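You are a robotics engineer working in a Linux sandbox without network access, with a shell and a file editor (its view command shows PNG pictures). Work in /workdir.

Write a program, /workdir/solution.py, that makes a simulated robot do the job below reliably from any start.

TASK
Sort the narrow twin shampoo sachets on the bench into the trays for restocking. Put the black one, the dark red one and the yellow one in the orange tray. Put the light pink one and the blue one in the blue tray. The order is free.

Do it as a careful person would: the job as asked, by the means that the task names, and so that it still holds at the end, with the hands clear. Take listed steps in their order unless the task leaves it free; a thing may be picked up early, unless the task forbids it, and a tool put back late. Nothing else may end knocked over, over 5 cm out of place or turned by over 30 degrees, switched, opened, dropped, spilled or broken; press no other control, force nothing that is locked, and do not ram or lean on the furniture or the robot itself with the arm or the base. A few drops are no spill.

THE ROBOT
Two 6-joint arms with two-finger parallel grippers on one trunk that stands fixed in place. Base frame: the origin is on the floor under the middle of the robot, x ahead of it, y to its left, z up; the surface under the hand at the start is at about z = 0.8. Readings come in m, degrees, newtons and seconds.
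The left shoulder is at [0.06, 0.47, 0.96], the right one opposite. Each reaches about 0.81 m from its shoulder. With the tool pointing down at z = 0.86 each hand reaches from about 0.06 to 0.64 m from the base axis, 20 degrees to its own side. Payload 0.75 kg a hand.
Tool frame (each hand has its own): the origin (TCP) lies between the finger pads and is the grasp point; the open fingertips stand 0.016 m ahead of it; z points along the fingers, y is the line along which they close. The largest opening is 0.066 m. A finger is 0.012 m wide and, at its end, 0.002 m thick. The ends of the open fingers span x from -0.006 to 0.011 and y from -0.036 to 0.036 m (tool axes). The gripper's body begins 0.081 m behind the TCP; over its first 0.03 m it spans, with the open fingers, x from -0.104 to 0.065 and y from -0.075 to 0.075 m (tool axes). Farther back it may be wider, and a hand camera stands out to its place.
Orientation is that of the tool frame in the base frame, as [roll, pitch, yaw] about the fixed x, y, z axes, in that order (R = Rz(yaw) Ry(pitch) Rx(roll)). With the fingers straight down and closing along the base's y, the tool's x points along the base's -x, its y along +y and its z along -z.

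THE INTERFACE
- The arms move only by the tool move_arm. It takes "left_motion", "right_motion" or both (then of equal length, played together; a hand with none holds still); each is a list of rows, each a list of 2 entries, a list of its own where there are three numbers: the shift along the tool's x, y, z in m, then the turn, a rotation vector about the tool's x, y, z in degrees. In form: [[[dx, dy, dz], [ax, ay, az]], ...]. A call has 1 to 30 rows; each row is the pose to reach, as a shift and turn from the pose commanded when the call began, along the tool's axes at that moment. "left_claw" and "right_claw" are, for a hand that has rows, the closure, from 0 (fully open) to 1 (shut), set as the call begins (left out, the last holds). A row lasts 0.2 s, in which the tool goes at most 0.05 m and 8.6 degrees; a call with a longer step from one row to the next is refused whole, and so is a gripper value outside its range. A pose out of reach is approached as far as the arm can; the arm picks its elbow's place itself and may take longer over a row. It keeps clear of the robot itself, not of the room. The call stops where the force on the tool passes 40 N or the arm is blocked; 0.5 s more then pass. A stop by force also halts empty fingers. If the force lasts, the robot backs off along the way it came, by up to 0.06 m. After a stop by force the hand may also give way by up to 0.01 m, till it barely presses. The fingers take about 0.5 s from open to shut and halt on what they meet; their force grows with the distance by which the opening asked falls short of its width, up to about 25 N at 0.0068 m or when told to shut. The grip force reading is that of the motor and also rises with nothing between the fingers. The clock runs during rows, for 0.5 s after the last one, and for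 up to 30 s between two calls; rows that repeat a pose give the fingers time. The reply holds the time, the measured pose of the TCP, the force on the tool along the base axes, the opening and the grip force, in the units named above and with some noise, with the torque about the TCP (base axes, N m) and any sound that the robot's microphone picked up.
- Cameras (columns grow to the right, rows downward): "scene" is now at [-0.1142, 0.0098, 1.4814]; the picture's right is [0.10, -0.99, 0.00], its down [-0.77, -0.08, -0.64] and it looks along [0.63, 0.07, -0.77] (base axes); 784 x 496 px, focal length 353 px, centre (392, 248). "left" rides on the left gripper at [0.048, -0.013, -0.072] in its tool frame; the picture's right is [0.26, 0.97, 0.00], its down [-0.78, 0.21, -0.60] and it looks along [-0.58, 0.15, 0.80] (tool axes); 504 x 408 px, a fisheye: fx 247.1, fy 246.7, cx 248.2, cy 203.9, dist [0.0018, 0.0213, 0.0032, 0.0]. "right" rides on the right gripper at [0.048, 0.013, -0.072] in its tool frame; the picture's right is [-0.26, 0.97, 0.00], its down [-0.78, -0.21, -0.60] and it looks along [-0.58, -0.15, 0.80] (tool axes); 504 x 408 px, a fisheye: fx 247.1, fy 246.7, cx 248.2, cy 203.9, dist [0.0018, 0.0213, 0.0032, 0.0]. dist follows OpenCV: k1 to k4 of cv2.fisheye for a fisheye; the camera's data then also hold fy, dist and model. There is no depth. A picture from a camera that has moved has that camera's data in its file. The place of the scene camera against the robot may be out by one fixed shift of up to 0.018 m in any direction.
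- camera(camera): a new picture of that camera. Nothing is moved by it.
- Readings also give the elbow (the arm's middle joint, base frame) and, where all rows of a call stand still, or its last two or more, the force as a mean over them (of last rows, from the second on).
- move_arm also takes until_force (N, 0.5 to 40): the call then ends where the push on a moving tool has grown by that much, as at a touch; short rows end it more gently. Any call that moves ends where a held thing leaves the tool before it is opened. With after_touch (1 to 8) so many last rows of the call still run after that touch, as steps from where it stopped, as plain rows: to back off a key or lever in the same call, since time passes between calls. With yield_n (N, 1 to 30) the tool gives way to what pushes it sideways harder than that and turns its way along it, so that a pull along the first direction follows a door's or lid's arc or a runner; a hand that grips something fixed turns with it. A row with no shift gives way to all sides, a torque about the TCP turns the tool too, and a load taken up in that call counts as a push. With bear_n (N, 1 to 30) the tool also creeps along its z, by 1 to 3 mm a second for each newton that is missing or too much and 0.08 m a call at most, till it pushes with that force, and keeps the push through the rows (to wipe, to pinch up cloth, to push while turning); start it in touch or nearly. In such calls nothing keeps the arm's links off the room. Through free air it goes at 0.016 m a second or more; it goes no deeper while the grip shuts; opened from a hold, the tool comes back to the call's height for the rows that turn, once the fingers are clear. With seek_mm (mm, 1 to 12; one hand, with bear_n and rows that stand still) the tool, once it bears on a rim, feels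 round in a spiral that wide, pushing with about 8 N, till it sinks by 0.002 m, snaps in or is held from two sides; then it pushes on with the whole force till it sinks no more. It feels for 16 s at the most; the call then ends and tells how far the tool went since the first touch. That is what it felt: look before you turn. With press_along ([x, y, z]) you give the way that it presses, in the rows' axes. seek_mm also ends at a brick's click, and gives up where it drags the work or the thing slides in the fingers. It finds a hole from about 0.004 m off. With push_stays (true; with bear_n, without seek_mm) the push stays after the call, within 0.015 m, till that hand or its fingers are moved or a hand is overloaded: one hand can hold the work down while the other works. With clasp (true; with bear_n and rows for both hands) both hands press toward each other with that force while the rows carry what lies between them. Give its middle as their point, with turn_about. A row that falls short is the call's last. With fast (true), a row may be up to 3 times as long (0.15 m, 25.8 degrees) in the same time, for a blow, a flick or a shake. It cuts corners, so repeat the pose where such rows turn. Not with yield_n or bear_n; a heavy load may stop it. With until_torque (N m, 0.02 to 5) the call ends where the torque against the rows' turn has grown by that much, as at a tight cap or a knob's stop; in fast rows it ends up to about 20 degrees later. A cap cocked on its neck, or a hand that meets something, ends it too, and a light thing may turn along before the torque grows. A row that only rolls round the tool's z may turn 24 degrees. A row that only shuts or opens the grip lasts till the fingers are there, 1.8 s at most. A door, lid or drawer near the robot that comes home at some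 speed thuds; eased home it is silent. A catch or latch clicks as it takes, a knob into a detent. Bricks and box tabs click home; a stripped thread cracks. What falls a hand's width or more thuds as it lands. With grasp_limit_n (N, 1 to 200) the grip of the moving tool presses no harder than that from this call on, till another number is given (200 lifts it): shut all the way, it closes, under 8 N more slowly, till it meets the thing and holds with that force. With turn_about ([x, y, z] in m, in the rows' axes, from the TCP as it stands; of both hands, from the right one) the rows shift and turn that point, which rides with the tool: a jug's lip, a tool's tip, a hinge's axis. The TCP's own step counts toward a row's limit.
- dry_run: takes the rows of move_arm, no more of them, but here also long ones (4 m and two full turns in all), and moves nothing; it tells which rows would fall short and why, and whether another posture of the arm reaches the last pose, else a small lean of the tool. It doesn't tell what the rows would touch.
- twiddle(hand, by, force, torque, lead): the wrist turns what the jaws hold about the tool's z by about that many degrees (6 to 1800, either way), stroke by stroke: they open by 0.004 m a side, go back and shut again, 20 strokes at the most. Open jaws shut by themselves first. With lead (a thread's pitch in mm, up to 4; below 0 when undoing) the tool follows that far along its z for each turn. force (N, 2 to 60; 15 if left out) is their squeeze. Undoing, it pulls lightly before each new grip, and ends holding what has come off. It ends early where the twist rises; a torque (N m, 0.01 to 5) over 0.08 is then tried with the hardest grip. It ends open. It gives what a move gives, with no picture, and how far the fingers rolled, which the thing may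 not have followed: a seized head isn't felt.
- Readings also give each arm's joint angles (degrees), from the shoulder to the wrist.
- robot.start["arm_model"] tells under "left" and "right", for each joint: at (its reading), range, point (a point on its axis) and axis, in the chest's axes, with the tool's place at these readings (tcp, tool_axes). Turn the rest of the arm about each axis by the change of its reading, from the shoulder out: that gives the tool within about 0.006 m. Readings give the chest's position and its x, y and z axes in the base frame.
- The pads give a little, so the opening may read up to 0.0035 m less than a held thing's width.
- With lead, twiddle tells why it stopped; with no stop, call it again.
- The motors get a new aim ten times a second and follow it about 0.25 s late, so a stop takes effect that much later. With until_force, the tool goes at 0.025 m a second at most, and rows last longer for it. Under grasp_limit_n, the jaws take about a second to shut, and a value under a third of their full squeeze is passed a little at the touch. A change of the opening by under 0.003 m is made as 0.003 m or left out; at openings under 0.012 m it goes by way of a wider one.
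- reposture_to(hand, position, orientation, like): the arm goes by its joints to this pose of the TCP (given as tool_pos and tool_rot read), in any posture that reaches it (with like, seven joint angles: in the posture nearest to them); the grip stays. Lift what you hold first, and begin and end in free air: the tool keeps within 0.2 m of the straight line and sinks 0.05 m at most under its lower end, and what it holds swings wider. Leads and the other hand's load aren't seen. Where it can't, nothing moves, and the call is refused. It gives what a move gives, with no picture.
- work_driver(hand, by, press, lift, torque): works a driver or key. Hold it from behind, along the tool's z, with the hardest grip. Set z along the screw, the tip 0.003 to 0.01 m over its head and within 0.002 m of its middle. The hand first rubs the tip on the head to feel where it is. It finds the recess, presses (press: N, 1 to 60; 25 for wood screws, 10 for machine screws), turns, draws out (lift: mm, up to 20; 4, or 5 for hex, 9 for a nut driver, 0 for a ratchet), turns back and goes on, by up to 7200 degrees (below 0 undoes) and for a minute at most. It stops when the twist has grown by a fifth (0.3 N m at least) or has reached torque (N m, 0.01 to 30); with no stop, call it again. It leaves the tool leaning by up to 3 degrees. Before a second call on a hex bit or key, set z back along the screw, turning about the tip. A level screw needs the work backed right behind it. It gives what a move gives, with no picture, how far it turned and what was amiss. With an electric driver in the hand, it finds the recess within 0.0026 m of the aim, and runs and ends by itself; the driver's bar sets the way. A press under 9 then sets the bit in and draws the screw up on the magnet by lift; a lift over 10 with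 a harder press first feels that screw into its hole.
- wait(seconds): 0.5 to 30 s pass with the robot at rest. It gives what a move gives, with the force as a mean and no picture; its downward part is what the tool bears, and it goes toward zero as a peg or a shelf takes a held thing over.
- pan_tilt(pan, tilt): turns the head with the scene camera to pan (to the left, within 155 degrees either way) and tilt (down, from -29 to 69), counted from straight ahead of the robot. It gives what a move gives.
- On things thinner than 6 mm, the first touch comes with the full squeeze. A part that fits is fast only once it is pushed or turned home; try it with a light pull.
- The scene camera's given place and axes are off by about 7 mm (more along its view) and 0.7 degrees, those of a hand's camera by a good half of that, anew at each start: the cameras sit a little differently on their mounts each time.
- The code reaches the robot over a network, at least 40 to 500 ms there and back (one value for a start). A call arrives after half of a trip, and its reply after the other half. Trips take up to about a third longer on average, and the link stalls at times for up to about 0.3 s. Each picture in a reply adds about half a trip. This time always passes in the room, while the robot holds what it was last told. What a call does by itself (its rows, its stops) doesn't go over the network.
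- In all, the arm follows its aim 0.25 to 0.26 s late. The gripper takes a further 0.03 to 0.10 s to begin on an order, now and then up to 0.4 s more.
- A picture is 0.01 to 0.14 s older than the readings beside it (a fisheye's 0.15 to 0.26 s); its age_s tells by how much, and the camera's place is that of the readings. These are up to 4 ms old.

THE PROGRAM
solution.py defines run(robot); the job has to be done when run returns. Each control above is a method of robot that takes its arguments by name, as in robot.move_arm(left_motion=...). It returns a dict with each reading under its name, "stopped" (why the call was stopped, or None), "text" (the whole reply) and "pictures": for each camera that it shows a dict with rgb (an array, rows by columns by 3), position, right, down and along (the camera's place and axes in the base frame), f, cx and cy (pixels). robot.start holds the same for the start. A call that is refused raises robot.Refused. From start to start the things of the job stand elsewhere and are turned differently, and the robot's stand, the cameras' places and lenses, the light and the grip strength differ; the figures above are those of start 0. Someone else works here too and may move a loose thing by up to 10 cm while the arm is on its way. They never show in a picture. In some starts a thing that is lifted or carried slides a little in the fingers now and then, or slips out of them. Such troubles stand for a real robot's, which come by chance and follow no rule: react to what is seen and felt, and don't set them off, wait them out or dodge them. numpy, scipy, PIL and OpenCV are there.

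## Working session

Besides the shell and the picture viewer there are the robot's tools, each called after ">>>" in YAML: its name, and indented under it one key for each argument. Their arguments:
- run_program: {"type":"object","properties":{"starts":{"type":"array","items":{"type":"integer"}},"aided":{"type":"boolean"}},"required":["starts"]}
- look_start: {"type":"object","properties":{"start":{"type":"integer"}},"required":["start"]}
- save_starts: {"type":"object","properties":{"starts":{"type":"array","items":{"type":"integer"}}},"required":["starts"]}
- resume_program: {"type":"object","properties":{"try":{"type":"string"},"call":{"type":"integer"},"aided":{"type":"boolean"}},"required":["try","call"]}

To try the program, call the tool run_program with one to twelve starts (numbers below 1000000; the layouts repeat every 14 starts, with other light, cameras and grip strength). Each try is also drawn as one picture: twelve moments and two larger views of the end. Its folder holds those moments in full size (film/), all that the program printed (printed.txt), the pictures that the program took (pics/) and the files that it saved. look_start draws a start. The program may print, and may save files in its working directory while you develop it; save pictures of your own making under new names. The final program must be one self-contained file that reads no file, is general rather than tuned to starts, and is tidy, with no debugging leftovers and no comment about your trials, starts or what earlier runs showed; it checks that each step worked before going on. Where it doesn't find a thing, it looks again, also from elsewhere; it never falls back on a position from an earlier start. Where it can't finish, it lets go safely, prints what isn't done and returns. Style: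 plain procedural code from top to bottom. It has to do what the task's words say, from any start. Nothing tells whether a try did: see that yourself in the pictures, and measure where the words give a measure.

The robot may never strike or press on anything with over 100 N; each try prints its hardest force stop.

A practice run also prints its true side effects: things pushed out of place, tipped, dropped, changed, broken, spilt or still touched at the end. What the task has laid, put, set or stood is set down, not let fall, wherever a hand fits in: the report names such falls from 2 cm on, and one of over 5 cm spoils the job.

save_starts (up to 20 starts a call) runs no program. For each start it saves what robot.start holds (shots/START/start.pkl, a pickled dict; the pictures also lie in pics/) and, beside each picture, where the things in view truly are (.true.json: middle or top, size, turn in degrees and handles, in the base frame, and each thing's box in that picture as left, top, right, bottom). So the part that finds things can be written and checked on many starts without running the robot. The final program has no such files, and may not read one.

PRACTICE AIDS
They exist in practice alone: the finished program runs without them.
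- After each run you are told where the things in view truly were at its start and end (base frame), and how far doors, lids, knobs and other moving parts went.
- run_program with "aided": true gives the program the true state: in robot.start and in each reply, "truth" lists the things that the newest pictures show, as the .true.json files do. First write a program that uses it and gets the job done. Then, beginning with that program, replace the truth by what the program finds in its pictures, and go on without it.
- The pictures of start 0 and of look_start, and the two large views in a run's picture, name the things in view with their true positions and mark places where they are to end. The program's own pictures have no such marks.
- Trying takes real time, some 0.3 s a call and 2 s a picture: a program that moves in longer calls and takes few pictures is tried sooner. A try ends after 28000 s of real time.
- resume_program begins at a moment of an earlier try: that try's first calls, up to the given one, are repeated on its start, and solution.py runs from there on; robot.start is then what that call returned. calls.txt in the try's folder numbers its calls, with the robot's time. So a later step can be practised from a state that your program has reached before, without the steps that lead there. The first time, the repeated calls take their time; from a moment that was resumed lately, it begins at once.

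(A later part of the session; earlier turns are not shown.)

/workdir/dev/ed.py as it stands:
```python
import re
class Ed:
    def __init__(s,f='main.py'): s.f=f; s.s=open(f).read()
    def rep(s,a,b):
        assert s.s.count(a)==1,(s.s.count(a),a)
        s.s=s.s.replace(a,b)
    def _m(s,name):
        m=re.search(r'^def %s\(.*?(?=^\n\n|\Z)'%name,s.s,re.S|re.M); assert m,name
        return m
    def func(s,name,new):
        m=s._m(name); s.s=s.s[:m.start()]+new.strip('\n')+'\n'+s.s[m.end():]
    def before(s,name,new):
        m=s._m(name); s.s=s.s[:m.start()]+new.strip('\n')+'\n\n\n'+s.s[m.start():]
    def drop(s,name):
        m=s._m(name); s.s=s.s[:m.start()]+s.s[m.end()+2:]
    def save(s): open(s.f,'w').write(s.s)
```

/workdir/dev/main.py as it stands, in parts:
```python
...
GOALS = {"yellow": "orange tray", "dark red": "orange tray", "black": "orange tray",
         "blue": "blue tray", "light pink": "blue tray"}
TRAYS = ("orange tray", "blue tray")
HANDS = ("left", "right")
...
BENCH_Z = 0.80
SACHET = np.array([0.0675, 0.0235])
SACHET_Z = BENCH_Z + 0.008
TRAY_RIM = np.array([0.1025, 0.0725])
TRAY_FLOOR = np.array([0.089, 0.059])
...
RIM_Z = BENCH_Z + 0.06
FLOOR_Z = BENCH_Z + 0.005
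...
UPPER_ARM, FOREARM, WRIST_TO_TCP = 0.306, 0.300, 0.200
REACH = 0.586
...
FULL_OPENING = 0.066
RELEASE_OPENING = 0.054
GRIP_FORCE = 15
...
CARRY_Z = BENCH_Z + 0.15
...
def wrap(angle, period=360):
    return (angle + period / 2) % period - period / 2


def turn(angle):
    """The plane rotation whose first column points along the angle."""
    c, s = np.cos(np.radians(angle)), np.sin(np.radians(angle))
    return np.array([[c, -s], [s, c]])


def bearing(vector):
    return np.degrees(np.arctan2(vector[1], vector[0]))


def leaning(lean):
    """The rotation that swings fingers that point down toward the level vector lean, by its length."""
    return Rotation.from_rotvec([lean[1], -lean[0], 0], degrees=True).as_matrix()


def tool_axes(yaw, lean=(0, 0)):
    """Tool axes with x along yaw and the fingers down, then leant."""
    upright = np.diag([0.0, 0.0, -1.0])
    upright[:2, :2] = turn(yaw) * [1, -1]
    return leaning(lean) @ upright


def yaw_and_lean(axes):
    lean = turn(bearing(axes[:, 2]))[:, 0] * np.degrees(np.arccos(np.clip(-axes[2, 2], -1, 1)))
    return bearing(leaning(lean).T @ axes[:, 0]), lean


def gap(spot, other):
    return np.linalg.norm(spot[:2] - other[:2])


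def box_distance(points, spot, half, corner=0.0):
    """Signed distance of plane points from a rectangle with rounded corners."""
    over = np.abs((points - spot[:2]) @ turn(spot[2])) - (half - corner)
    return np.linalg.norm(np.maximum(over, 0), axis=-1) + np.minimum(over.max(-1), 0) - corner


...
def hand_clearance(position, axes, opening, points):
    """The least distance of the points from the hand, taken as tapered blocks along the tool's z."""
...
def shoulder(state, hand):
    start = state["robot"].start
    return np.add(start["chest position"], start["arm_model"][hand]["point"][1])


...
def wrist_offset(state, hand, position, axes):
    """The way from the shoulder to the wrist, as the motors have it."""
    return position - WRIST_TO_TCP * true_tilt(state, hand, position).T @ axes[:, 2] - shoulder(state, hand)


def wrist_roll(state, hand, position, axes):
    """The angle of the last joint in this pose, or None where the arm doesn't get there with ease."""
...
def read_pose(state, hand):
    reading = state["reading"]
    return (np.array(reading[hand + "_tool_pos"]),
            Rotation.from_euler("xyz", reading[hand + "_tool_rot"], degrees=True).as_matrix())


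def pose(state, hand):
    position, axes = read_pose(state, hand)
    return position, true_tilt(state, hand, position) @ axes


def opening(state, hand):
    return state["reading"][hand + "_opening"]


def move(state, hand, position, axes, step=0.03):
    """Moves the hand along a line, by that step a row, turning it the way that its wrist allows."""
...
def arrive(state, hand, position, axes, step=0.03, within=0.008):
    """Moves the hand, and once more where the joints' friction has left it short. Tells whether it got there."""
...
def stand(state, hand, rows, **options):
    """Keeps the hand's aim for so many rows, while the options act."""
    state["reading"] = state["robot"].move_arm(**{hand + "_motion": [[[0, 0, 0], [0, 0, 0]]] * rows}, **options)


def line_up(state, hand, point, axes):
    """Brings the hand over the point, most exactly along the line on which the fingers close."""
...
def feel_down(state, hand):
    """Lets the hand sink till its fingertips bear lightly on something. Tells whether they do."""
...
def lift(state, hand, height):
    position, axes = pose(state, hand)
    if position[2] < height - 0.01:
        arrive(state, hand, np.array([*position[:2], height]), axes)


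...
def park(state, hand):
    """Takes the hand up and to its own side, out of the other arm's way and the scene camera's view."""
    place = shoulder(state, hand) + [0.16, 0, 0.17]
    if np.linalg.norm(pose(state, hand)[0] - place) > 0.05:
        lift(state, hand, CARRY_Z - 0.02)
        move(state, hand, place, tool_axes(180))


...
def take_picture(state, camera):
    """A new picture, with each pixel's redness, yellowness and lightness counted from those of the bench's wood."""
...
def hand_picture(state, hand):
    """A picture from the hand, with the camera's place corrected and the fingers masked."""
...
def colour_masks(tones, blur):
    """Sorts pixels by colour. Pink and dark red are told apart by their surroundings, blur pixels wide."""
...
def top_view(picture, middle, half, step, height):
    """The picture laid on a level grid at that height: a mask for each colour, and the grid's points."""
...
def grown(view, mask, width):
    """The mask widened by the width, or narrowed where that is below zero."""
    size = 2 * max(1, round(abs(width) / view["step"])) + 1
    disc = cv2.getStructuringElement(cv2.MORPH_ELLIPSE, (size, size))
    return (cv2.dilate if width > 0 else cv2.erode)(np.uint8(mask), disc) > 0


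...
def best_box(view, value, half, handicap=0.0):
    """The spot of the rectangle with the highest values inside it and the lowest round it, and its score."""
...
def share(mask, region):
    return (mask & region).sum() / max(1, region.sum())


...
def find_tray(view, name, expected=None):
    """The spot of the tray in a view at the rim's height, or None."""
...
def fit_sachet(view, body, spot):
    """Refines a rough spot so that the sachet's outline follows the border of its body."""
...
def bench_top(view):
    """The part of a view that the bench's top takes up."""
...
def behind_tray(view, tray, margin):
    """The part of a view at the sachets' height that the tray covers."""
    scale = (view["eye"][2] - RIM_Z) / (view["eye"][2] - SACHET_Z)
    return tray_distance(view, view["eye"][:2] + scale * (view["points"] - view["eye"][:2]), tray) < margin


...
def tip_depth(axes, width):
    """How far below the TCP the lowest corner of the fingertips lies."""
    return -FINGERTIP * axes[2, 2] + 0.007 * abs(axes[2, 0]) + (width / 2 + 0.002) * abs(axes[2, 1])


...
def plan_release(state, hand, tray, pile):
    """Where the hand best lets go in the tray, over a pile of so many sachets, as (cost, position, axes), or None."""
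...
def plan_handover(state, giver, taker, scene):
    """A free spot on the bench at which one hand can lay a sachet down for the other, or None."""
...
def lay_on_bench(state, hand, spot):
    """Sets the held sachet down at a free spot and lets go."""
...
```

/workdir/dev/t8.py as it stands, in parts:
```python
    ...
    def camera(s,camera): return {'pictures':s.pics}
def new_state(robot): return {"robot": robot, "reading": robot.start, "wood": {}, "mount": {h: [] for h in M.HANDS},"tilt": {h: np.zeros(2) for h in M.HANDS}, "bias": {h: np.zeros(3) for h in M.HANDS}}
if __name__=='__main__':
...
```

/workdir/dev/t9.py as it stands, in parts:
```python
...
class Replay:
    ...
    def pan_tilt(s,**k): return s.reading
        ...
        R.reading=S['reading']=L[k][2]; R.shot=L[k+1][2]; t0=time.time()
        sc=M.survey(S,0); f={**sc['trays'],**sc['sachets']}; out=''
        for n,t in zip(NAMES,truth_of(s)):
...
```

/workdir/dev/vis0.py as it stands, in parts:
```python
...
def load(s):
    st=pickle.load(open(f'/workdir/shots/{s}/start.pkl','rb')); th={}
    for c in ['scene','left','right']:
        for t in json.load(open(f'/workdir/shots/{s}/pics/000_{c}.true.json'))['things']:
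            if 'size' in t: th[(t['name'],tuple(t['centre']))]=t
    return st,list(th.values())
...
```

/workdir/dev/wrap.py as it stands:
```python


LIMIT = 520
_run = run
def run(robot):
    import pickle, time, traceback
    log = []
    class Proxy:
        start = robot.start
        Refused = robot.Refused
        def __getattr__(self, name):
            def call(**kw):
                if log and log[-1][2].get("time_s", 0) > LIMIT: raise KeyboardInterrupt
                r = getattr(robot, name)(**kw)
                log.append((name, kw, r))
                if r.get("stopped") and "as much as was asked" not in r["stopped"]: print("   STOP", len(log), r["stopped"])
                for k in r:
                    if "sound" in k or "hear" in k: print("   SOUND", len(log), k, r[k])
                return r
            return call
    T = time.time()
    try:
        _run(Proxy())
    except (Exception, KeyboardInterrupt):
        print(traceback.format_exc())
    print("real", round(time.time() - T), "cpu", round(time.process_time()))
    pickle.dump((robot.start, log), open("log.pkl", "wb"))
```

```bash
cd /workdir/dev; cp main.py main_v2.py; cat > p1.py <<'EOF'
from ed import Ed
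e=Ed()
e.rep("from scipy.optimize import least_squares\n","from scipy.ndimage import map_coordinates\nfrom scipy.optimize import least_squares\n")
e.rep('''HANDS = ("left", "right")
''','''HANDS = ("left", "right")
LOOK_ALIKE = {"dark red": "light pink", "light pink": "dark red"}
VIEWPOINTS = (0, 25, -25, "left", "right")  # pan angles of the head, then the hands' cameras
TRIES = 6
''')
e.rep("REACH = 0.586\n","REACH, EASY_REACH = 0.586, 0.576\n")
e.func("rim_points",'''
def outline_points(spot, half, height):
    along = np.linspace(-1, 1, 25)
    sides = [np.column_stack([along, np.full(25, side)]) for side in (-1, 1)]
    loop = np.vstack(sides + [side[:, ::-1] for side in sides]) * half
    return np.column_stack([loop @ turn(spot[2]).T + spot[:2], np.full(len(loop), height)])


def rim_points(tray):
    return outline_points(tray, TRAY_RIM - 0.002, RIM_Z)
''')
e.func("least_lean",'''
def least_lean(state, hand, position, reach=EASY_REACH):
    """The smallest outward lean of the fingers with which the arm reaches the position."""
    way = position - shoulder(state, hand)
    length = np.linalg.norm(way)
    spare = np.arccos(np.clip((length ** 2 + WRIST_TO_TCP ** 2 - reach ** 2) / (2 * WRIST_TO_TCP * length), -1, 1))
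    lean = np.degrees(np.arccos(-way[2] / length) - spare) + state["tilt"][hand][0]
    return turn(bearing(way))[:, 0] * max(0.0, lean)
''')
e.func("within_reach",'''
def within_reach(state, hand, position, axes, reach=REACH):
    """The position, drawn toward the shoulder as far as the arm's length demands."""
    wrist = wrist_offset(state, hand, position, axes)
    excess = np.hypot(*wrist[:2]) - np.sqrt(reach ** 2 - wrist[2] ** 2)
    return position - max(0.0, excess) * np.append(turn(bearing(wrist))[:, 0], 0)
''')
e.rep("lean = least_lean(state, hand, np.append(point, floor + 0.03))","lean = least_lean(state, hand, np.append(point, floor + 0.03), REACH)")
e.func("set_opening",'''
def set_opening(state, hand, width):
    for _ in range(3):
        stand(state, hand, 1, **{hand + "_claw": 1 - width / FULL_OPENING}, grasp_limit_n=GRIP_FORCE)
        if not state["reading"]["stopped"] and opening(state, hand) > width - 0.004:
            return
''')
e.func("pinch",'''
def pinch(state, hand):
    """Shuts the fingers, easing their tips off the surface as far as they stick on it. Tells whether they hold well."""
    ease = np.clip(state["reading"][hand + "_wrist_force"][2] / 2000, 0.003, 0.007)
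    for rise in (ease, 0.003, 0.003):
        position, axes = pose(state, hand)
        move(state, hand, position + [0, 0, rise], axes)
        set_opening(state, hand, 0)
        print("    pinch", round(rise, 4), (pose(state, hand)[0] - position).round(4), opening(state, hand), state["reading"][hand + "_finger_force"])
        if opening(state, hand) < 0.008:
            break
    return 0.0011 < opening(state, hand) < 0.02
''')
e.func("holds",'''
def holds(state, hand):
    return 0.0004 < opening(state, hand) < 0.02
''')
e.rep('''"pale": grey & ~black,
''','''"pale": grey & ~black,
            "back": grey,
''')
e.rep('''    masks = colour_masks(cv2.remap(picture["tones"], pixels, None, cv2.INTER_LINEAR), 0.015 / step)
    view = {name: mask & seen for name, mask in masks.items()}
    view.update(seen=seen, points=points, step=step, eye=picture["position"])
''','''    tones = cv2.remap(picture["tones"], pixels, None, cv2.INTER_LINEAR)
    view = {name: mask & seen for name, mask in colour_masks(tones, 0.015 / step).items()}
    view.update(seen=seen, light=tones[..., 2], points=points, step=step, eye=picture["position"])
''')
e.rep('''def share(mask, region):
    return (mask & region).sum() / max(1, region.sum())
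''','''def share(mask, region):
    return (mask & region).sum() / max(1, region.sum())


def wood_grain(picture, middle):
    """A view of the bench, with the fine pattern of its bare wood."""
    view = top_view(picture, middle, 0.16, 0.0015, BENCH_Z)
    bare = np.float32(grown(view, view["wood"], -0.004))
    fine, coarse = (cv2.GaussianBlur(view["light"] * bare, (0, 0), blur) / (cv2.GaussianBlur(bare, (0, 0), blur) + 1e-3)
                    for blur in (1.2, 6))
    view["grain"] = bare * (fine - coarse)
    return view


def measure_tilt(state, hand, high_picture, low_picture):
    """Finds how the hand really hangs, from how the wood's grain spreads between two pictures on its way down."""
    position = pose(state, hand)[0]
    middle = 0.7 * position + 0.3 * low_picture["position"]
    high, low = wood_grain(high_picture, middle), wood_grain(low_picture, middle)
    bare = low["grain"][::2, ::2] != 0
    if bare.sum() < 500 or high["eye"][2] - low["eye"][2] < 0.04:
        return
    grain, points = low["grain"][::2, ::2][bare], low["points"][::2, ::2][bare]
    rays = np.column_stack([points, np.full(len(points), BENCH_Z)]) - low["eye"]

    def grain_from_high(errors):  # the hand's lean, its height in mm, and its unread turn between the pictures
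        tilted = rays @ leaning(errors[:2]).T
        hits = low["eye"] + tilted * (BENCH_Z - low["eye"][2] - errors[2] / 1000) / tilted[:, 2:]
        back = (hits - high["eye"]) @ leaning(errors[:2]) @ Rotation.from_rotvec(errors[3:], degrees=True).as_matrix()
        places = high["eye"][:2] + back[:, :2] * (BENCH_Z - high["eye"][2]) / back[:, 2:]
        return map_coordinates(high["grain"], ((places - high["points"][0, 0]) / high["step"]).T, order=1)

    def likeness(errors):
        other = grain_from_high(errors)
        return other @ grain / (np.linalg.norm(other) * np.linalg.norm(grain[other != 0]) + 1e-9)

    errors = max((np.array([*guess, 0, 0, 0], float) for guess in product(range(-8, 9), range(-8, 9), (-6, 0, 6))),
                 key=likeness)
    stiffness = 1 / np.array([5, 5, 10, 0.5, 0.5, 0.5]) ** 2
    for _ in range(8):
        other = grain_from_high(errors)
        slopes = np.array([grain_from_high(errors + step) - grain_from_high(errors - step)
                           for step in 0.05 * np.eye(6)]) / 0.1
        weighted = slopes * (other != 0) / (4 * grain.var() + 16 * (grain - other) ** 2)
        errors += np.linalg.solve(weighted @ slopes.T + np.diag(stiffness), weighted @ (grain - other) - stiffness * errors)
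    print("    tilt", errors.round(1), likeness(errors).round(2))
    if likeness(errors) > 0.7:
        state["tilt"][hand] += errors[:2] @ turn(bearing(position - shoulder(state, hand)))
''')
e.func("find_sachet",'''
def find_sachet(view, looks, allowed, expected=None):
    """The spot of a sachet with one of these looks in the allowed part of a view at its height, or None."""
    coloured = np.any([view[look] for look in looks], axis=0)
    too_wide = grown(view, grown(view, coloured, -0.036), 0.04)
    own = coloured & allowed & ~too_wide
    ground = view["wood"] | view["orange tray"] | view["blue tray"]
    handicap = 0 if expected is None else np.minimum(np.linalg.norm(view["points"] - expected[:2], axis=-1), 0.12)
    for _ in range(4):
        body = own | (view["pale"] & grown(view, own, 0.02))
        spot, score = best_box(view, 0.3 * own + 0.7 * body - 0.5 * view["wood"], SACHET, handicap)
        if score < 0.45:
            return None
        distance = box_distance(view["points"], spot, SACHET)
        round_it = (distance > 0.005) & (distance < 0.02) & view["seen"]
        if share(own, distance < 0) > 0.15 and share(ground, round_it) > 0.4 and share(coloured, round_it) < 0.25:
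            return fit_sachet(view, body, spot)
        own &= distance > 0.02
    return None
''')
e.func("survey",'''
def overview(state, viewpoint):
    """A picture of the bench with the arms out of the way."""
    for hand in HANDS:
        park(state, hand)
    if viewpoint in HANDS:
        arrive(state, viewpoint, shoulder(state, viewpoint) * [1, 0.35, 1] + [0.33, 0, 0.12], tool_axes(180))
        return hand_picture(state, viewpoint)
    state["reading"] = state["robot"].pan_tilt(pan=viewpoint, tilt=48)
    return take_picture(state, "scene")


def survey(state, viewpoint):
    """Looks over the bench for the trays, and for the sachets that aren't yet in their own."""
    picture = overview(state, viewpoint)
    middle, half = (0.48, 0.0), (0.42, 0.75)
    view = top_view(picture, middle, half, 0.003, RIM_Z)
    for name in TRAYS:
        tray = find_tray(view, name, state["trays"].get(name))
        if tray is not None:
            state["trays"][name] = tray
    view = state["view"] = top_view(picture, middle, half, 0.0025, SACHET_Z)
    spans = [np.linalg.norm(view["points"] - shoulder(state, hand)[:2], axis=-1) for hand in HANDS]
    free = bench_top(view) & (np.minimum(*spans) < 0.82)
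    covered = {name: behind_tray(view, tray, 0.006) for name, tray in state["trays"].items()}
    before, found = state["sachets"], {}
    waiting = [colour for colour in GOALS if colour not in state["done"]]
    searches = [(colour, [colour] + [LOOK_ALIKE[colour]] * (LOOK_ALIKE.get(colour) in state["done"]))
                for colour in sorted(waiting, key=lambda colour: colour in state["handled"])]
    searches += [(colour, [colour, "back"]) for colour in waiting if colour in state["handled"]]
    for colour, looks in searches:
        if colour not in found:
            spot = find_sachet(view, looks, free & ~covered.get(GOALS[colour], np.False_), before.get(colour))
            if spot is not None:
                found[colour], state["looks"][colour] = spot, looks
                free &= box_distance(view["points"], spot, SACHET) > 0
    state["sachets"] = found
    print("survey", viewpoint, {k: v.round(3).tolist() for k, v in {**state["trays"], **found}.items()}, {k: v for k, v in state["looks"].items() if len(v) > 1})
''')
e.func("sight_sachet",'''
def sight_sachet(state, hand, colour, expected):
    """The sachet's spot as the hand's camera sees it now, or None."""
    state["picture"] = hand_picture(state, hand)
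    view = top_view(state["picture"], expected, 0.2, 0.001, SACHET_Z)
    return find_sachet(view, state["looks"][colour], view["seen"], expected)
''')
e.func("sight_tray",'''
def sight_tray(state, hand, name, expected):
    """The tray's spot as the hand's camera sees it now, or None."""
    state["picture"] = hand_picture(state, hand)
    return find_tray(top_view(state["picture"], expected, 0.26, 0.002, RIM_Z), name, expected)


def area_in_tray(picture, tray, looks):
    """How much with one of these looks lies in the tray, counted in sachets."""
    view = top_view(picture, tray, 0.14, 0.002, FLOOR_Z + 0.01)
    inside = box_distance(view["points"], tray, TRAY_FLOOR) < 0.005
    coloured = grown(view, grown(view, np.any([view[look] for look in looks], axis=0), -0.002), 0.002)
    return (coloured & inside).sum() * view["step"] ** 2 / (4 * SACHET.prod())
''')
e.func("plan_grasp",'''
def plan_grasp(state, hand, colour, spot):
    """The easiest way for the hand to straddle the sachet, as (cost, position, axes), or None."""
    bias, far_off = state["bias"][hand], np.zeros((1, 3))
    rims = np.vstack([far_off] + [rim_points(tray + bias) for tray in state["trays"].values()])
    others = np.vstack([far_off] + [outline_points(other + bias, SACHET * size, SACHET_Z) for size in (1, 0.5)
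                                    for name, other in state["sachets"].items() if name != colour])
    now = yaw_and_lean(pose(state, hand)[1])[0]
    plans = []
    for flip, pitch, slide in product((0, 180), (0, -10, 10, -20, 20, -30, 30, -40, 40), (0, -0.015, 0.015, -0.03, 0.03)):
        yaw = spot[2] + flip
        along = turn(yaw)[:, 0]
        axes = tool_axes(yaw, pitch * along)
        position = np.append(spot[:2] + slide * along, BENCH_Z + tip_depth(axes, FULL_OPENING))
        roll = wrist_roll(state, hand, position + [0, 0, 0.03], axes)
        if roll is None:
            continue
        room = min(hand_clearance(position + [0, 0, rise], axes, FULL_OPENING, rims) for rise in (0, 0.03))
        span = np.linalg.norm(wrist_offset(state, hand, position, axes))
        if room > 0:
            crowding = max(0, 0.008 - hand_clearance(position, axes, FULL_OPENING, others))
            cost = (abs(pitch) + 1000 * abs(slide) + 0.02 * abs(roll) + 0.04 * abs(wrap(yaw - now))
                    + 2000 * max(0, 0.015 - room) + 4000 * crowding + 500 * max(0, span - 0.57))
            plans.append((cost, position, axes))
    return min(plans, key=lambda plan: plan[0], default=None)
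''')
e.rep('def plan_handover(state, giver, taker, scene):','def plan_handover(state, giver, taker):')
e.rep('    view = scene["view"]\n','    view = state["view"]\n')
e.func("plan_job",'''
def plan_job(state, colour):
    """The best way to move the sachet on, as (cost, hand, spot for a handover or None), or None."""
    tray = state["trays"].get(GOALS[colour])
    if tray is None:
        return None
    grasps = {hand: plan_grasp(state, hand, colour, state["sachets"][colour] + state["bias"][hand]) for hand in HANDS}
    releases = {hand: plan_release(state, hand, tray + state["bias"][hand], 0) for hand in HANDS}
    options = []
    for giver, taker in product(HANDS, HANDS):
        if grasps[giver] is None or releases[taker] is None:
            continue
        cost = grasps[giver][0] + releases[taker][0]
        if giver == taker:
            options.append((cost, giver, None))
        elif (spot := plan_handover(state, giver, taker)) is not None:
            options.append((cost + 50, giver, spot))
    return min(options, key=lambda option: option[0], default=None)
''')
e.func("aim_at_sachet",'''
def aim_at_sachet(state, hand, colour, spot, distance):
    """Hovers that far from the sachet and looks, till it is seen where it was expected. Gives its spot, or None."""
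    for _ in range(4):
        plan = plan_grasp(state, hand, colour, spot)
        if plan is None:
            return None
        _, position, axes = plan
        now, now_axes = pose(state, hand)
        aside = np.cross(now - position, axes[:, 2])
        if np.linalg.norm(aside) > 0.05 or now_axes[:, 0] @ axes[:, 0] < 0.9:
            lift(state, hand, CARRY_Z - 0.03)
            arrive(state, hand, position - 0.12 * axes[:, 2] + 0.015 * axes[:, 0], axes)
        if np.linalg.norm(pose(state, hand)[0] - (position - distance * axes[:, 2] + 0.015 * axes[:, 0])) > 0.008:
            arrive(state, hand, position - distance * axes[:, 2] + 0.015 * axes[:, 0], axes)
        expected, spot = spot, sight_sachet(state, hand, colour, spot)
        if spot is None or (gap(spot, expected) < 0.02 and abs(wrap(spot[2] - expected[2], 180)) < 10):
            return spot
    return None
''')
e.func("pick",'''
def pick(state, hand, colour):
    """Pinches the sachet and lifts it. Gives the spot where it lay, or None where the hand hasn't got it."""
    rough = state["sachets"][colour]
    spot = aim_at_sachet(state, hand, colour, rough + state["bias"][hand], 0.12)
    if spot is None:
        return None
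    high_picture = state["picture"]
    spot = aim_at_sachet(state, hand, colour, spot, 0.04)
    if spot is None:
        return None
    measure_tilt(state, hand, high_picture, state["picture"])

    for _ in range(3):
        spot = aim_at_sachet(state, hand, colour, spot, 0.03)
        if spot is None:
            return None
        if gap(spot, rough) < 0.055 and colour not in state["handled"]:
            state["bias"][hand][:2] = spot[:2] - rough[:2]
        plan = plan_grasp(state, hand, colour, spot)
        if plan is None:
            return None
        _, position, axes = plan
        line_up(state, hand, position[:2], axes)
        move(state, hand, position + [0, 0, 0.01], axes, 0.01)
        touched = feel_down(state, hand)
        seen = sight_sachet(state, hand, colour, spot)
        if seen is not None:
            along, across = (seen[:2] - pose(state, hand)[0][:2]) @ turn(seen[2])
            print(f"  {colour}: at the touch z {pose(state, hand)[0][2]:.4f}, off {along:.4f} {across:.4f}, tilt {state['tilt'][hand].round(1)}")
            spot = seen
            if touched and abs(along) < 0.04 and abs(across) < 0.008:
                state["handled"].add(colour)
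                if pinch(state, hand):
                    lift(state, hand, CARRY_Z)
                    return spot if holds(state, hand) else None
                set_opening(state, hand, FULL_OPENING)
        lift(state, hand, position[2] + 0.045)
    return None
''')
e.func("hover_by_tray",'''
def hover_by_tray(state, hand, position, axes):
    """Takes the hand to where its camera sees the tray well, short of the place where it lets go."""
    look = position - 0.13 * axes[:, 2] + 0.05 * axes[:, 0]
    look[2] = max(look[2], CARRY_Z)
    lift(state, hand, RIM_Z + 0.05)
    arrive(state, hand, within_reach(state, hand, look, axes, EASY_REACH), axes)
''')
e.func("place",'''
def place(state, hand, name, tray, pile):
    """Carries the held sachet into the tray and lets go there. Tells whether it did."""
    for _ in range(5):
        plan = plan_release(state, hand, tray, pile)
        if plan is None or not holds(state, hand):
            return False
        hover_by_tray(state, hand, *plan[1:])
        expected, tray = tray, sight_tray(state, hand, name, tray)
        print("  tray", None if tray is None else tray.round(4))
        if tray is None or not holds(state, hand):
            return False
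        plan = plan_release(state, hand, tray, pile)
        if plan is None or gap(tray, expected) > 0.03 or abs(wrap(tray[2] - expected[2], 180)) > 10:
            continue

        _, position, axes = plan
        above = np.append(position[:2], RIM_Z + 0.06)
        above_axes = tool_axes(yaw_and_lean(axes)[0], least_lean(state, hand, above))
        arrive(state, hand, above, above_axes)
        close = sight_tray(state, hand, name, tray)
        print("  close", None if close is None else close.round(4))
        if close is not None and gap(close, tray) > 0.015:
            tray = close
            continue
        if close is not None:
            _, position, axes = plan_release(state, hand, close, pile) or plan
        line_up(state, hand, position[:2], above_axes)
        if holds(state, hand):
            move(state, hand, position + [0, 0, 0.03], axes, 0.01)
        if holds(state, hand):
            arrive(state, hand, position, axes, 0.008, 0.004)
        miss = pose(state, hand)[0] - position
        print("  release", plan[0].round(1), position.round(4), miss.round(4), yaw_and_lean(axes))
        down = holds(state, hand) and np.linalg.norm(miss) < 0.015
        if down:
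            set_opening(state, hand, RELEASE_OPENING)
            stand(state, hand, 3)
        arrive(state, hand, above, above_axes)
        if down:
            return True
    return False


def lies_in_tray(state, hand, colour, let_go):
    """Looks with the empty hand whether the sachet lies in its tray. One that was let go there may show its back."""
    tray = state["trays"][GOALS[colour]] + state["bias"][hand]
    plan = plan_release(state, hand, tray, 0)
    if plan is None:
        return False
    hover_by_tray(state, hand, *plan[1:])
    set_opening(state, hand, FULL_OPENING)
    tray = sight_tray(state, hand, GOALS[colour], tray)
    if tray is None:
        return False
    print("  in tray", {look: round(area_in_tray(state["picture"], tray, [look]), 2) for look in [*GOALS, "back"]})
    return area_in_tray(state["picture"], tray, [colour] + ["back"] * let_go) > 0.25


def next_job(state, tries):
    """Looks, if need be from several places, for a sachet that can be moved on: (colour, hand, handover), or None."""
    for viewpoint in VIEWPOINTS:
        survey(state, viewpoint)
        jobs = [(job[0] + 20 * tries[colour], colour, *job[1:]) for colour in state["sachets"]
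                if tries[colour] < TRIES and (job := plan_job(state, colour)) is not None]
        if jobs:
            return min(jobs, key=lambda job: job[0])[1:]
    return None


def sort_sachets(state):
    tries = dict.fromkeys(GOALS, 0)
    while len(state["done"]) < len(GOALS) and (job := next_job(state, tries)) is not None:
        colour, hand, handover = job
        goal, bias = GOALS[colour], state["bias"][hand]
        tries[colour] += 1
        print(job, state["reading"]["time_s"])
        origin = pick(state, hand, colour)
        if colour in state["handled"]:
            del state["sachets"][colour]
        if origin is not None and handover is not None:
            lay_on_bench(state, hand, handover + bias)
        elif origin is not None:
            pile = sum(GOALS[name] == goal for name in state["done"])
            let_go = place(state, hand, goal, state["trays"][goal] + bias, pile)
            if holds(state, hand):
                lay_on_bench(state, hand, origin)
            elif lies_in_tray(state, hand, colour, let_go):
                state["done"].append(colour)
        if opening(state, hand) < FULL_OPENING - 0.002:
            set_opening(state, hand, FULL_OPENING)
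''')
e.func("run",'''
def run(robot):
    state = {"robot": robot, "reading": robot.start, "wood": {}, "mount": {hand: [] for hand in HANDS},
             "tilt": {hand: np.zeros(2) for hand in HANDS}, "bias": {hand: np.zeros(3) for hand in HANDS},
             "trays": {}, "sachets": {}, "looks": {}, "handled": set(), "done": []}
    for hand in HANDS:
        hand_picture(state, hand)
    sort_sachets(state)
    for hand in HANDS:
        park(state, hand)
    for colour, goal in GOALS.items():
        if colour not in state["done"]:
            print(f"Not done: the {colour} sachet isn't seen in the {goal}.")
''')
e.save()
EOF
python3 p1.py && python3 - <<'EOF'
s=open('t8.py').read()
s=s.replace('''"bias": {h: np.zeros(3) for h in M.HANDS}}''','''"bias": {h: np.zeros(3) for h in M.HANDS},"trays": {}, "sachets": {}, "looks": {}, "handled": set(), "done": []}''')
open('t8.py','w').write(s)
s=open('t9.py').read()
s=s.replace("sc=M.survey(S,0); f={**sc['trays'],**sc['sachets']}","S['trays']={}; S['sachets']={}; M.survey(S,0); f={**S['trays'],**S['sachets']}")
open('t9.py','w').write(s)
EOF
python3 t9.py | grep -v ^survey
```

```text
Traceback (most recent call last):
  File "/workdir/dev/t9.py", line 33, in <module>
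    S['trays']={}; S['sachets']={}; M.survey(S,0); f={**S['trays'],**S['sachets']}; out=''
                                    ~~~~~~~~^^^^^
  File "/workdir/dev/main.py", line 592, in survey
    searches = [(colour, [colour] + [LOOK_ALIKE[colour]] * (LOOK_ALIKE.get(colour) in state["done"]))
                                     ~~~~~~~~~~^^^^^^^^
KeyError: 'yellow'
```

```bash
cd /workdir/dev; python3 - <<'EOF'
from ed import Ed
e=Ed()
e.rep('''[colour] + [LOOK_ALIKE[colour]] * (LOOK_ALIKE.get(colour) in state["done"]))''','''[colour] + [name for name in state["done"] if name == LOOK_ALIKE.get(colour)])''')
e.save()
EOF
python3 t9.py | grep -v ^survey
cat > t13.py <<'EOF'
import sys,pickle,time,numpy as np,main as M
from t8 import new_state
from t9 import Replay
for run in sys.argv[1:]:
  st,L=pickle.load(open(f'../runs/{run}/log.pkl','rb'))
  R=Replay(st); S=new_state(R); last=st; prev=None
  for i,(n,kw,r) in enumerate(L,1):
    if n!='camera': last=r; continue
    h=kw['camera']
    if h=='scene': continue
    S['reading']=last; R.shot=r
    pic=M.hand_picture(S,h); tcp,ax=M.read_pose(S,h)
    if prev and prev[0]==h and prev[2][2]-tcp[2]>0.06 and last[h+'_opening']>0.06 and tcp[2]<0.9:
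        t0=time.time(); M.measure_tilt(S,h,prev[1],pic); print(run,i,h,S['tilt'][h].round(1),round(time.time()-t0,1))
    prev=(h,pic,tcp,r)
EOF
python3 t13.py 009_start1 009_start7 008_start0
```

```text
0  blue   -1  -10  -0 | bluy   16   -8  -0 | dard   -4   -7   1 | oray   13   -4   0 | ligk   -0  -12  -1 | blak   -2   -6   1 | yelw    3   -8  -0 | 3.9
0  blue    3   -7  -0 | bluy   22   -6   0 | dard    0   -3   2 | oray   20   -1   0 | ligk    2  -10  -1 | blak    2   -3   2 | yelw   10   -2   1 | 3.2
0  blue   -5  -11   0 | bluy    9   -9  -0 | dard  -10  -11   1 | oray    5   -7   1 | ligk   -5  -12  -0 | blak   -7   -8   2 | yelw   -5  -14   0 | 3.2
1  blue   21   19   1 | bluy   28   18  -1 | dard   20   23  -0 | oray   31   23   0 | ligk   18   14  -1 | blak   19   21   0 | yelw   19   23   0 | 3.1
1  blue   16   23   0 | bluy   21   22  -1 | dard   15   27  -0 | oray   26   27   0 | ligk   13   19  -1 | blak   15   24   0 | yelw   15   28   1 | 3.1
1  blue   24   13   1 | bluy   31   13  -1 | dard   22   17   0 | oray   34   18   1 | ligk   22    8  -1 | blak   22   15   0 | yelw   21   17   0 | 3.3
2  blue   17  -23  -1 | bluy   44  -26  -1 | dard   20  -11  -0 | oray   38  -13   0 | ligk   20  -27  -0 | blak   27  -20   1 | yelw   28    1   5 | 3.2
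2  blue   21  -27  -1 | bluy   50  -32  -1 | dard   24  -14  -1 | oray   45  -16   0 | ligk   24  -32  -1 | blak   31  -25   1 | yelw   35   -2   2 | 3.3
2  blue   14  -19  -1 | bluy   38  -21  -1 | dard   16   -8  -0 | oray   32   -9   0 | ligk   17  -21  -1 | blak   23  -15   2 | yelw   22    0   3 | 3.3
3  blue   10   -9  -0 | bluy   17  -11  -1 | dard   10  -11  -0 | oray   18   -9  -0 | ligk   10  -10   1 | blak   12  -10   1 | yelw   10   -6   1 | 3.3
3  blue   12   -9   0 | bluy   20  -11  -1 | dard   13  -11   1 | oray   21   -8  -0 | ligk   13  -11   1 | blak   16  -10   1 | yelw   12   -6   1 | 3.2
3  blue    8   -8  -0 | bluy   14  -10  -0 | dard    7  -11   0 | oray   16   -8  -0 | ligk    8   -9   1 | blak   10  -10   1 | yelw    7   -6   1 | 3.3
4  blue   23    8   1 | bluy   36    7   0 | dard   20   14   0 | oray   28   14   0 | ligk   17    9   1 | blak   11    8   1 | yelw   19   17   2 | 3.1
4  blue   22   12   1 | bluy   33   11   0 | dard   19   18   1 | oray   28   17   1 | ligk   15   13   1 | blak   10   12  -0 | yelw   19   20   2 | 3.0
4  blue   22    5   1 | bluy   35    4   0 | dard   17   10   0 | oray   26   11   0 | ligk   17    6   1 | blak    9    6   0 | yelw   16   13   2 | 3.1
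5  blue   16  -12  -0 | bluy   27  -13  -0 | dard   20   -4   1 | oray   25  -11   0 | ligk   12  -12  -1 | blak   18   -9   0 | yelw   15  -12   0 | 3.4
5  blue   21   -7  -1 | bluy   35  -10  -0 | dard   26   -1   1 | oray   31   -6   1 | ligk   18   -8  -0 | blak   23   -3   0 | yelw   20   -5   0 | 3.2
5  blue   10  -15  -1 | bluy   17  -16  -0 | dard   14  -16   0 | oray   14  -15  -0 | ligk    6  -14  -0 | blak   12  -13   0 | yelw    7  -18   0 | 3.4
6  blue   -0   -5   1 | bluy   14   -6   1 | dard    5    1  -0 | oray   14   -3  -0 | ligk   -1   -6   0 | blak    6   -1   1 | yelw    4    3   1 | 2.9
6  blue   -2   -6   1 | bluy   10   -7   1 | dard    3   -2   0 | oray   12   -5  -0 | ligk   -3   -7   1 | blak    3   -2   1 | yelw    1   -1   2 | 3.0
6  blue    2   -4   1 | bluy   19   -4   1 | dard    7    3  -0 | oray   17   -0  -0 | ligk    2   -6   1 | blak    9    1   2 | yelw    7    5   1 | 3.0
7  blue   -5    1   1 | bluy    2   -1   0 | dard   -8    5   1 | oray   -0    2   0 | ligk   -9   -1  -1 | blak  -10    1   1 | yelw   -7   10   2 | 2.9
7  blue   -7   -4   1 | bluy   -0   -8   1 | dard  -10   -1   1 | oray   -3   -3   0 | ligk  -11   -8  -1 | blak  -12   -5   1 | yelw  -11    3   2 | 2.9
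7  blue   -1    6   1 | bluy    7    4   0 | dard   -4   11   0 | oray    5    8   0 | ligk   -6    3  -1 | blak   -7    7   1 | yelw   -2   16   2 | 3.0
8  blue   10  -18  -0 | bluy   27  -22  -0 | dard   10  -13   1 | oray   24  -15  -0 | ligk   11  -20  -1 | blak    9  -15   1 | yelw   21  -12   2 | 3.1
8  blue   12  -14   0 | bluy   28  -18  -1 | dard   12   -8   1 | oray   27  -11  -0 | ligk   13  -15  -1 | blak   12  -11   1 | yelw   25   -6   1 | 2.9
8  blue    5  -22   0 | bluy   22  -24  -0 | dard    4  -18   1 | oray   19  -19   0 | ligk    7  -24  -1 | blak    5  -19   2 | yelw   14  -18   1 | 3.0
9  blue    3   -5   0 | bluy   11   -5  -1 | dard   -4    5   0 | oray    6    1  -0 | ligk   -0   -6  -1 | blak   -9   -2   0 | yelw   -3    6   1 | 2.9
9  blue    3   -6  -0 | bluy   11   -6  -1 | dard   -3    4   0 | oray    6   -0  -0 | ligk    0   -7  -1 | blak   -8   -3   0 | yelw   -3    5   1 | 2.9
9  blue    2   -4   0 | bluy   11   -3  -1 | dard   -4    6   0 | oray    6    2  -0 | ligk    0   -6  -0 | blak  -11   -1   1 | yelw   -4    7   1 | 2.8
10  blue  -10   16  -1 | bluy  -11   17  -0 | dard  -13   17   1 | oray   -8   18  -0 | ligk  -15   21   0 | blak  -11   18   0 | yelw   -9   23  -0 | 2.7
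10  blue  -16   14  -0 | bluy  -19   15  -0 | dard  -20   11   0 | oray  -17   14  -0 | ligk  -20   20   0 | blak  -18   15   0 | yelw  -17   17  -0 | 3.2
10  blue   -4   18  -0 | bluy   -2   18  -0 | dard   -7   20   0 | oray    2   21  -1 | ligk   -8   21   0 | blak   -4   21   0 | yelw   -1   28   1 | 3.1
11  blue   10   -5   0 | bluy   19  -10  -1 | dard   14    1  -1 | oray   20   -5  -0 | ligk    9   -5   0 | blak   13   -3  -1 | yelw   15   -5   1 | 3.0
11  blue   10   -6   0 | bluy   19  -11  -1 | dard   13   -0  -1 | oray   20   -7  -0 | ligk    8   -7   0 | blak   13   -4  -1 | yelw   16   -6   1 | 3.3
11  blue   11   -3   0 | bluy   19   -8  -1 | dard   14    2  -1 | oray   21   -3  -0 | ligk    9   -4   0 | blak   13   -2  -1 | yelw   16   -3   0 | 3.3
    tilt [ 1.9  2.1 -0.7  0.2  0.1  0.2] 0.95
009_start1 14 right [2.6 1. ] 0.3
    tilt [0.4 0.3 3.6 0.1 0.2 0.3] 0.91
009_start1 56 right [3.1 0.8] 0.3
    tilt [-0.8 -0.4  3.   0.   0.1  0.1] 0.93
009_start1 93 right [2.3 1.2] 0.3
    tilt [ 0.1  0.6  0.4 -0.1  0.  -0.1] 0.97
009_start1 144 left [-0.   0.6] 0.3
    tilt [-0.4 -0.2  0.8 -0.   0.   0. ] 0.96
009_start1 183 left [-0.1  0.1] 0.3
    tilt [ 0.2  0.3 -0.  -0.  -0.1  0. ] 0.92
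009_start1 221 left [-0.2  0.5] 0.3
    tilt [-4.2  0.2  5.8  0.3  0.1  0.6] 0.95
009_start7 11 right [-3.5  2.2] 0.3
    tilt [-1.1  0.6  4.4 -0.1  0.1  0.5] 0.95
009_start7 55 right [-3.4  3.5] 0.2
    tilt [ 0.3 -1.2 -1.   0.1  0.1  0.5] 0.88
009_start7 104 right [-3.5  2.3] 0.3
    tilt [-1.  -0.9  2.1  0.   0.3 -0.2] 0.98
009_start7 141 left [-0.1 -1.4] 0.3
    tilt [-0.3  0.1  2.  -0.1  0.2  0.5] 0.95
009_start7 169 right [-3.5  2.6] 0.3
    tilt [ 0.7  0.6  2.3 -0.  -0.   0.2] 0.96
009_start7 208 left [ 0.2 -0.5] 0.3
    tilt [-0.3  1.2  2.   0.1  0.1  0.4] 0.97
009_start7 236 right [-2.6  3.5] 0.3
    tilt [ 4.9  1.  -8.1  0.  -0.3  0.8] 0.92
008_start0 11 left [2.7 4.3] 0.3
    tilt [-0.4  0.4  0.3  0.8 -0.4  0.6] 0.96
008_start0 53 left [2.2 4.5] 0.3
    tilt [-0.3 -0.1  0.9  0.8 -0.2  0.9] 0.97
008_start0 103 left [2.  4.4] 0.3
    tilt [ 0.1  1.2  0.9  0.2 -0.   0.6] 0.95
008_start0 136 left [2.  5.5] 0.3
    tilt [ 1.8  1.3 -2.4 -0.  -0.  -0.2] 0.92
008_start0 170 right [ 2. -1.] 0.3
    tilt [-0.1  0.2 -3.   0.1  0.2 -0.2] 0.9
008_start0 203 right [ 2.  -0.8] 0.2
    tilt [-0.1 -0.7 -0.1 -0.  -0.1 -0.2] 0.91
008_start0 253 right [ 1.4 -1.1] 0.2
```

```bash
cd /workdir/dev; sed -i 's/^LIMIT = 520/LIMIT = 800/' wrap.py; cat main.py wrap.py > ../solution.py; python3 -m pyflakes ../solution.py 2>&1 | head
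```

```text
python3.13: No module named pyflakes
```

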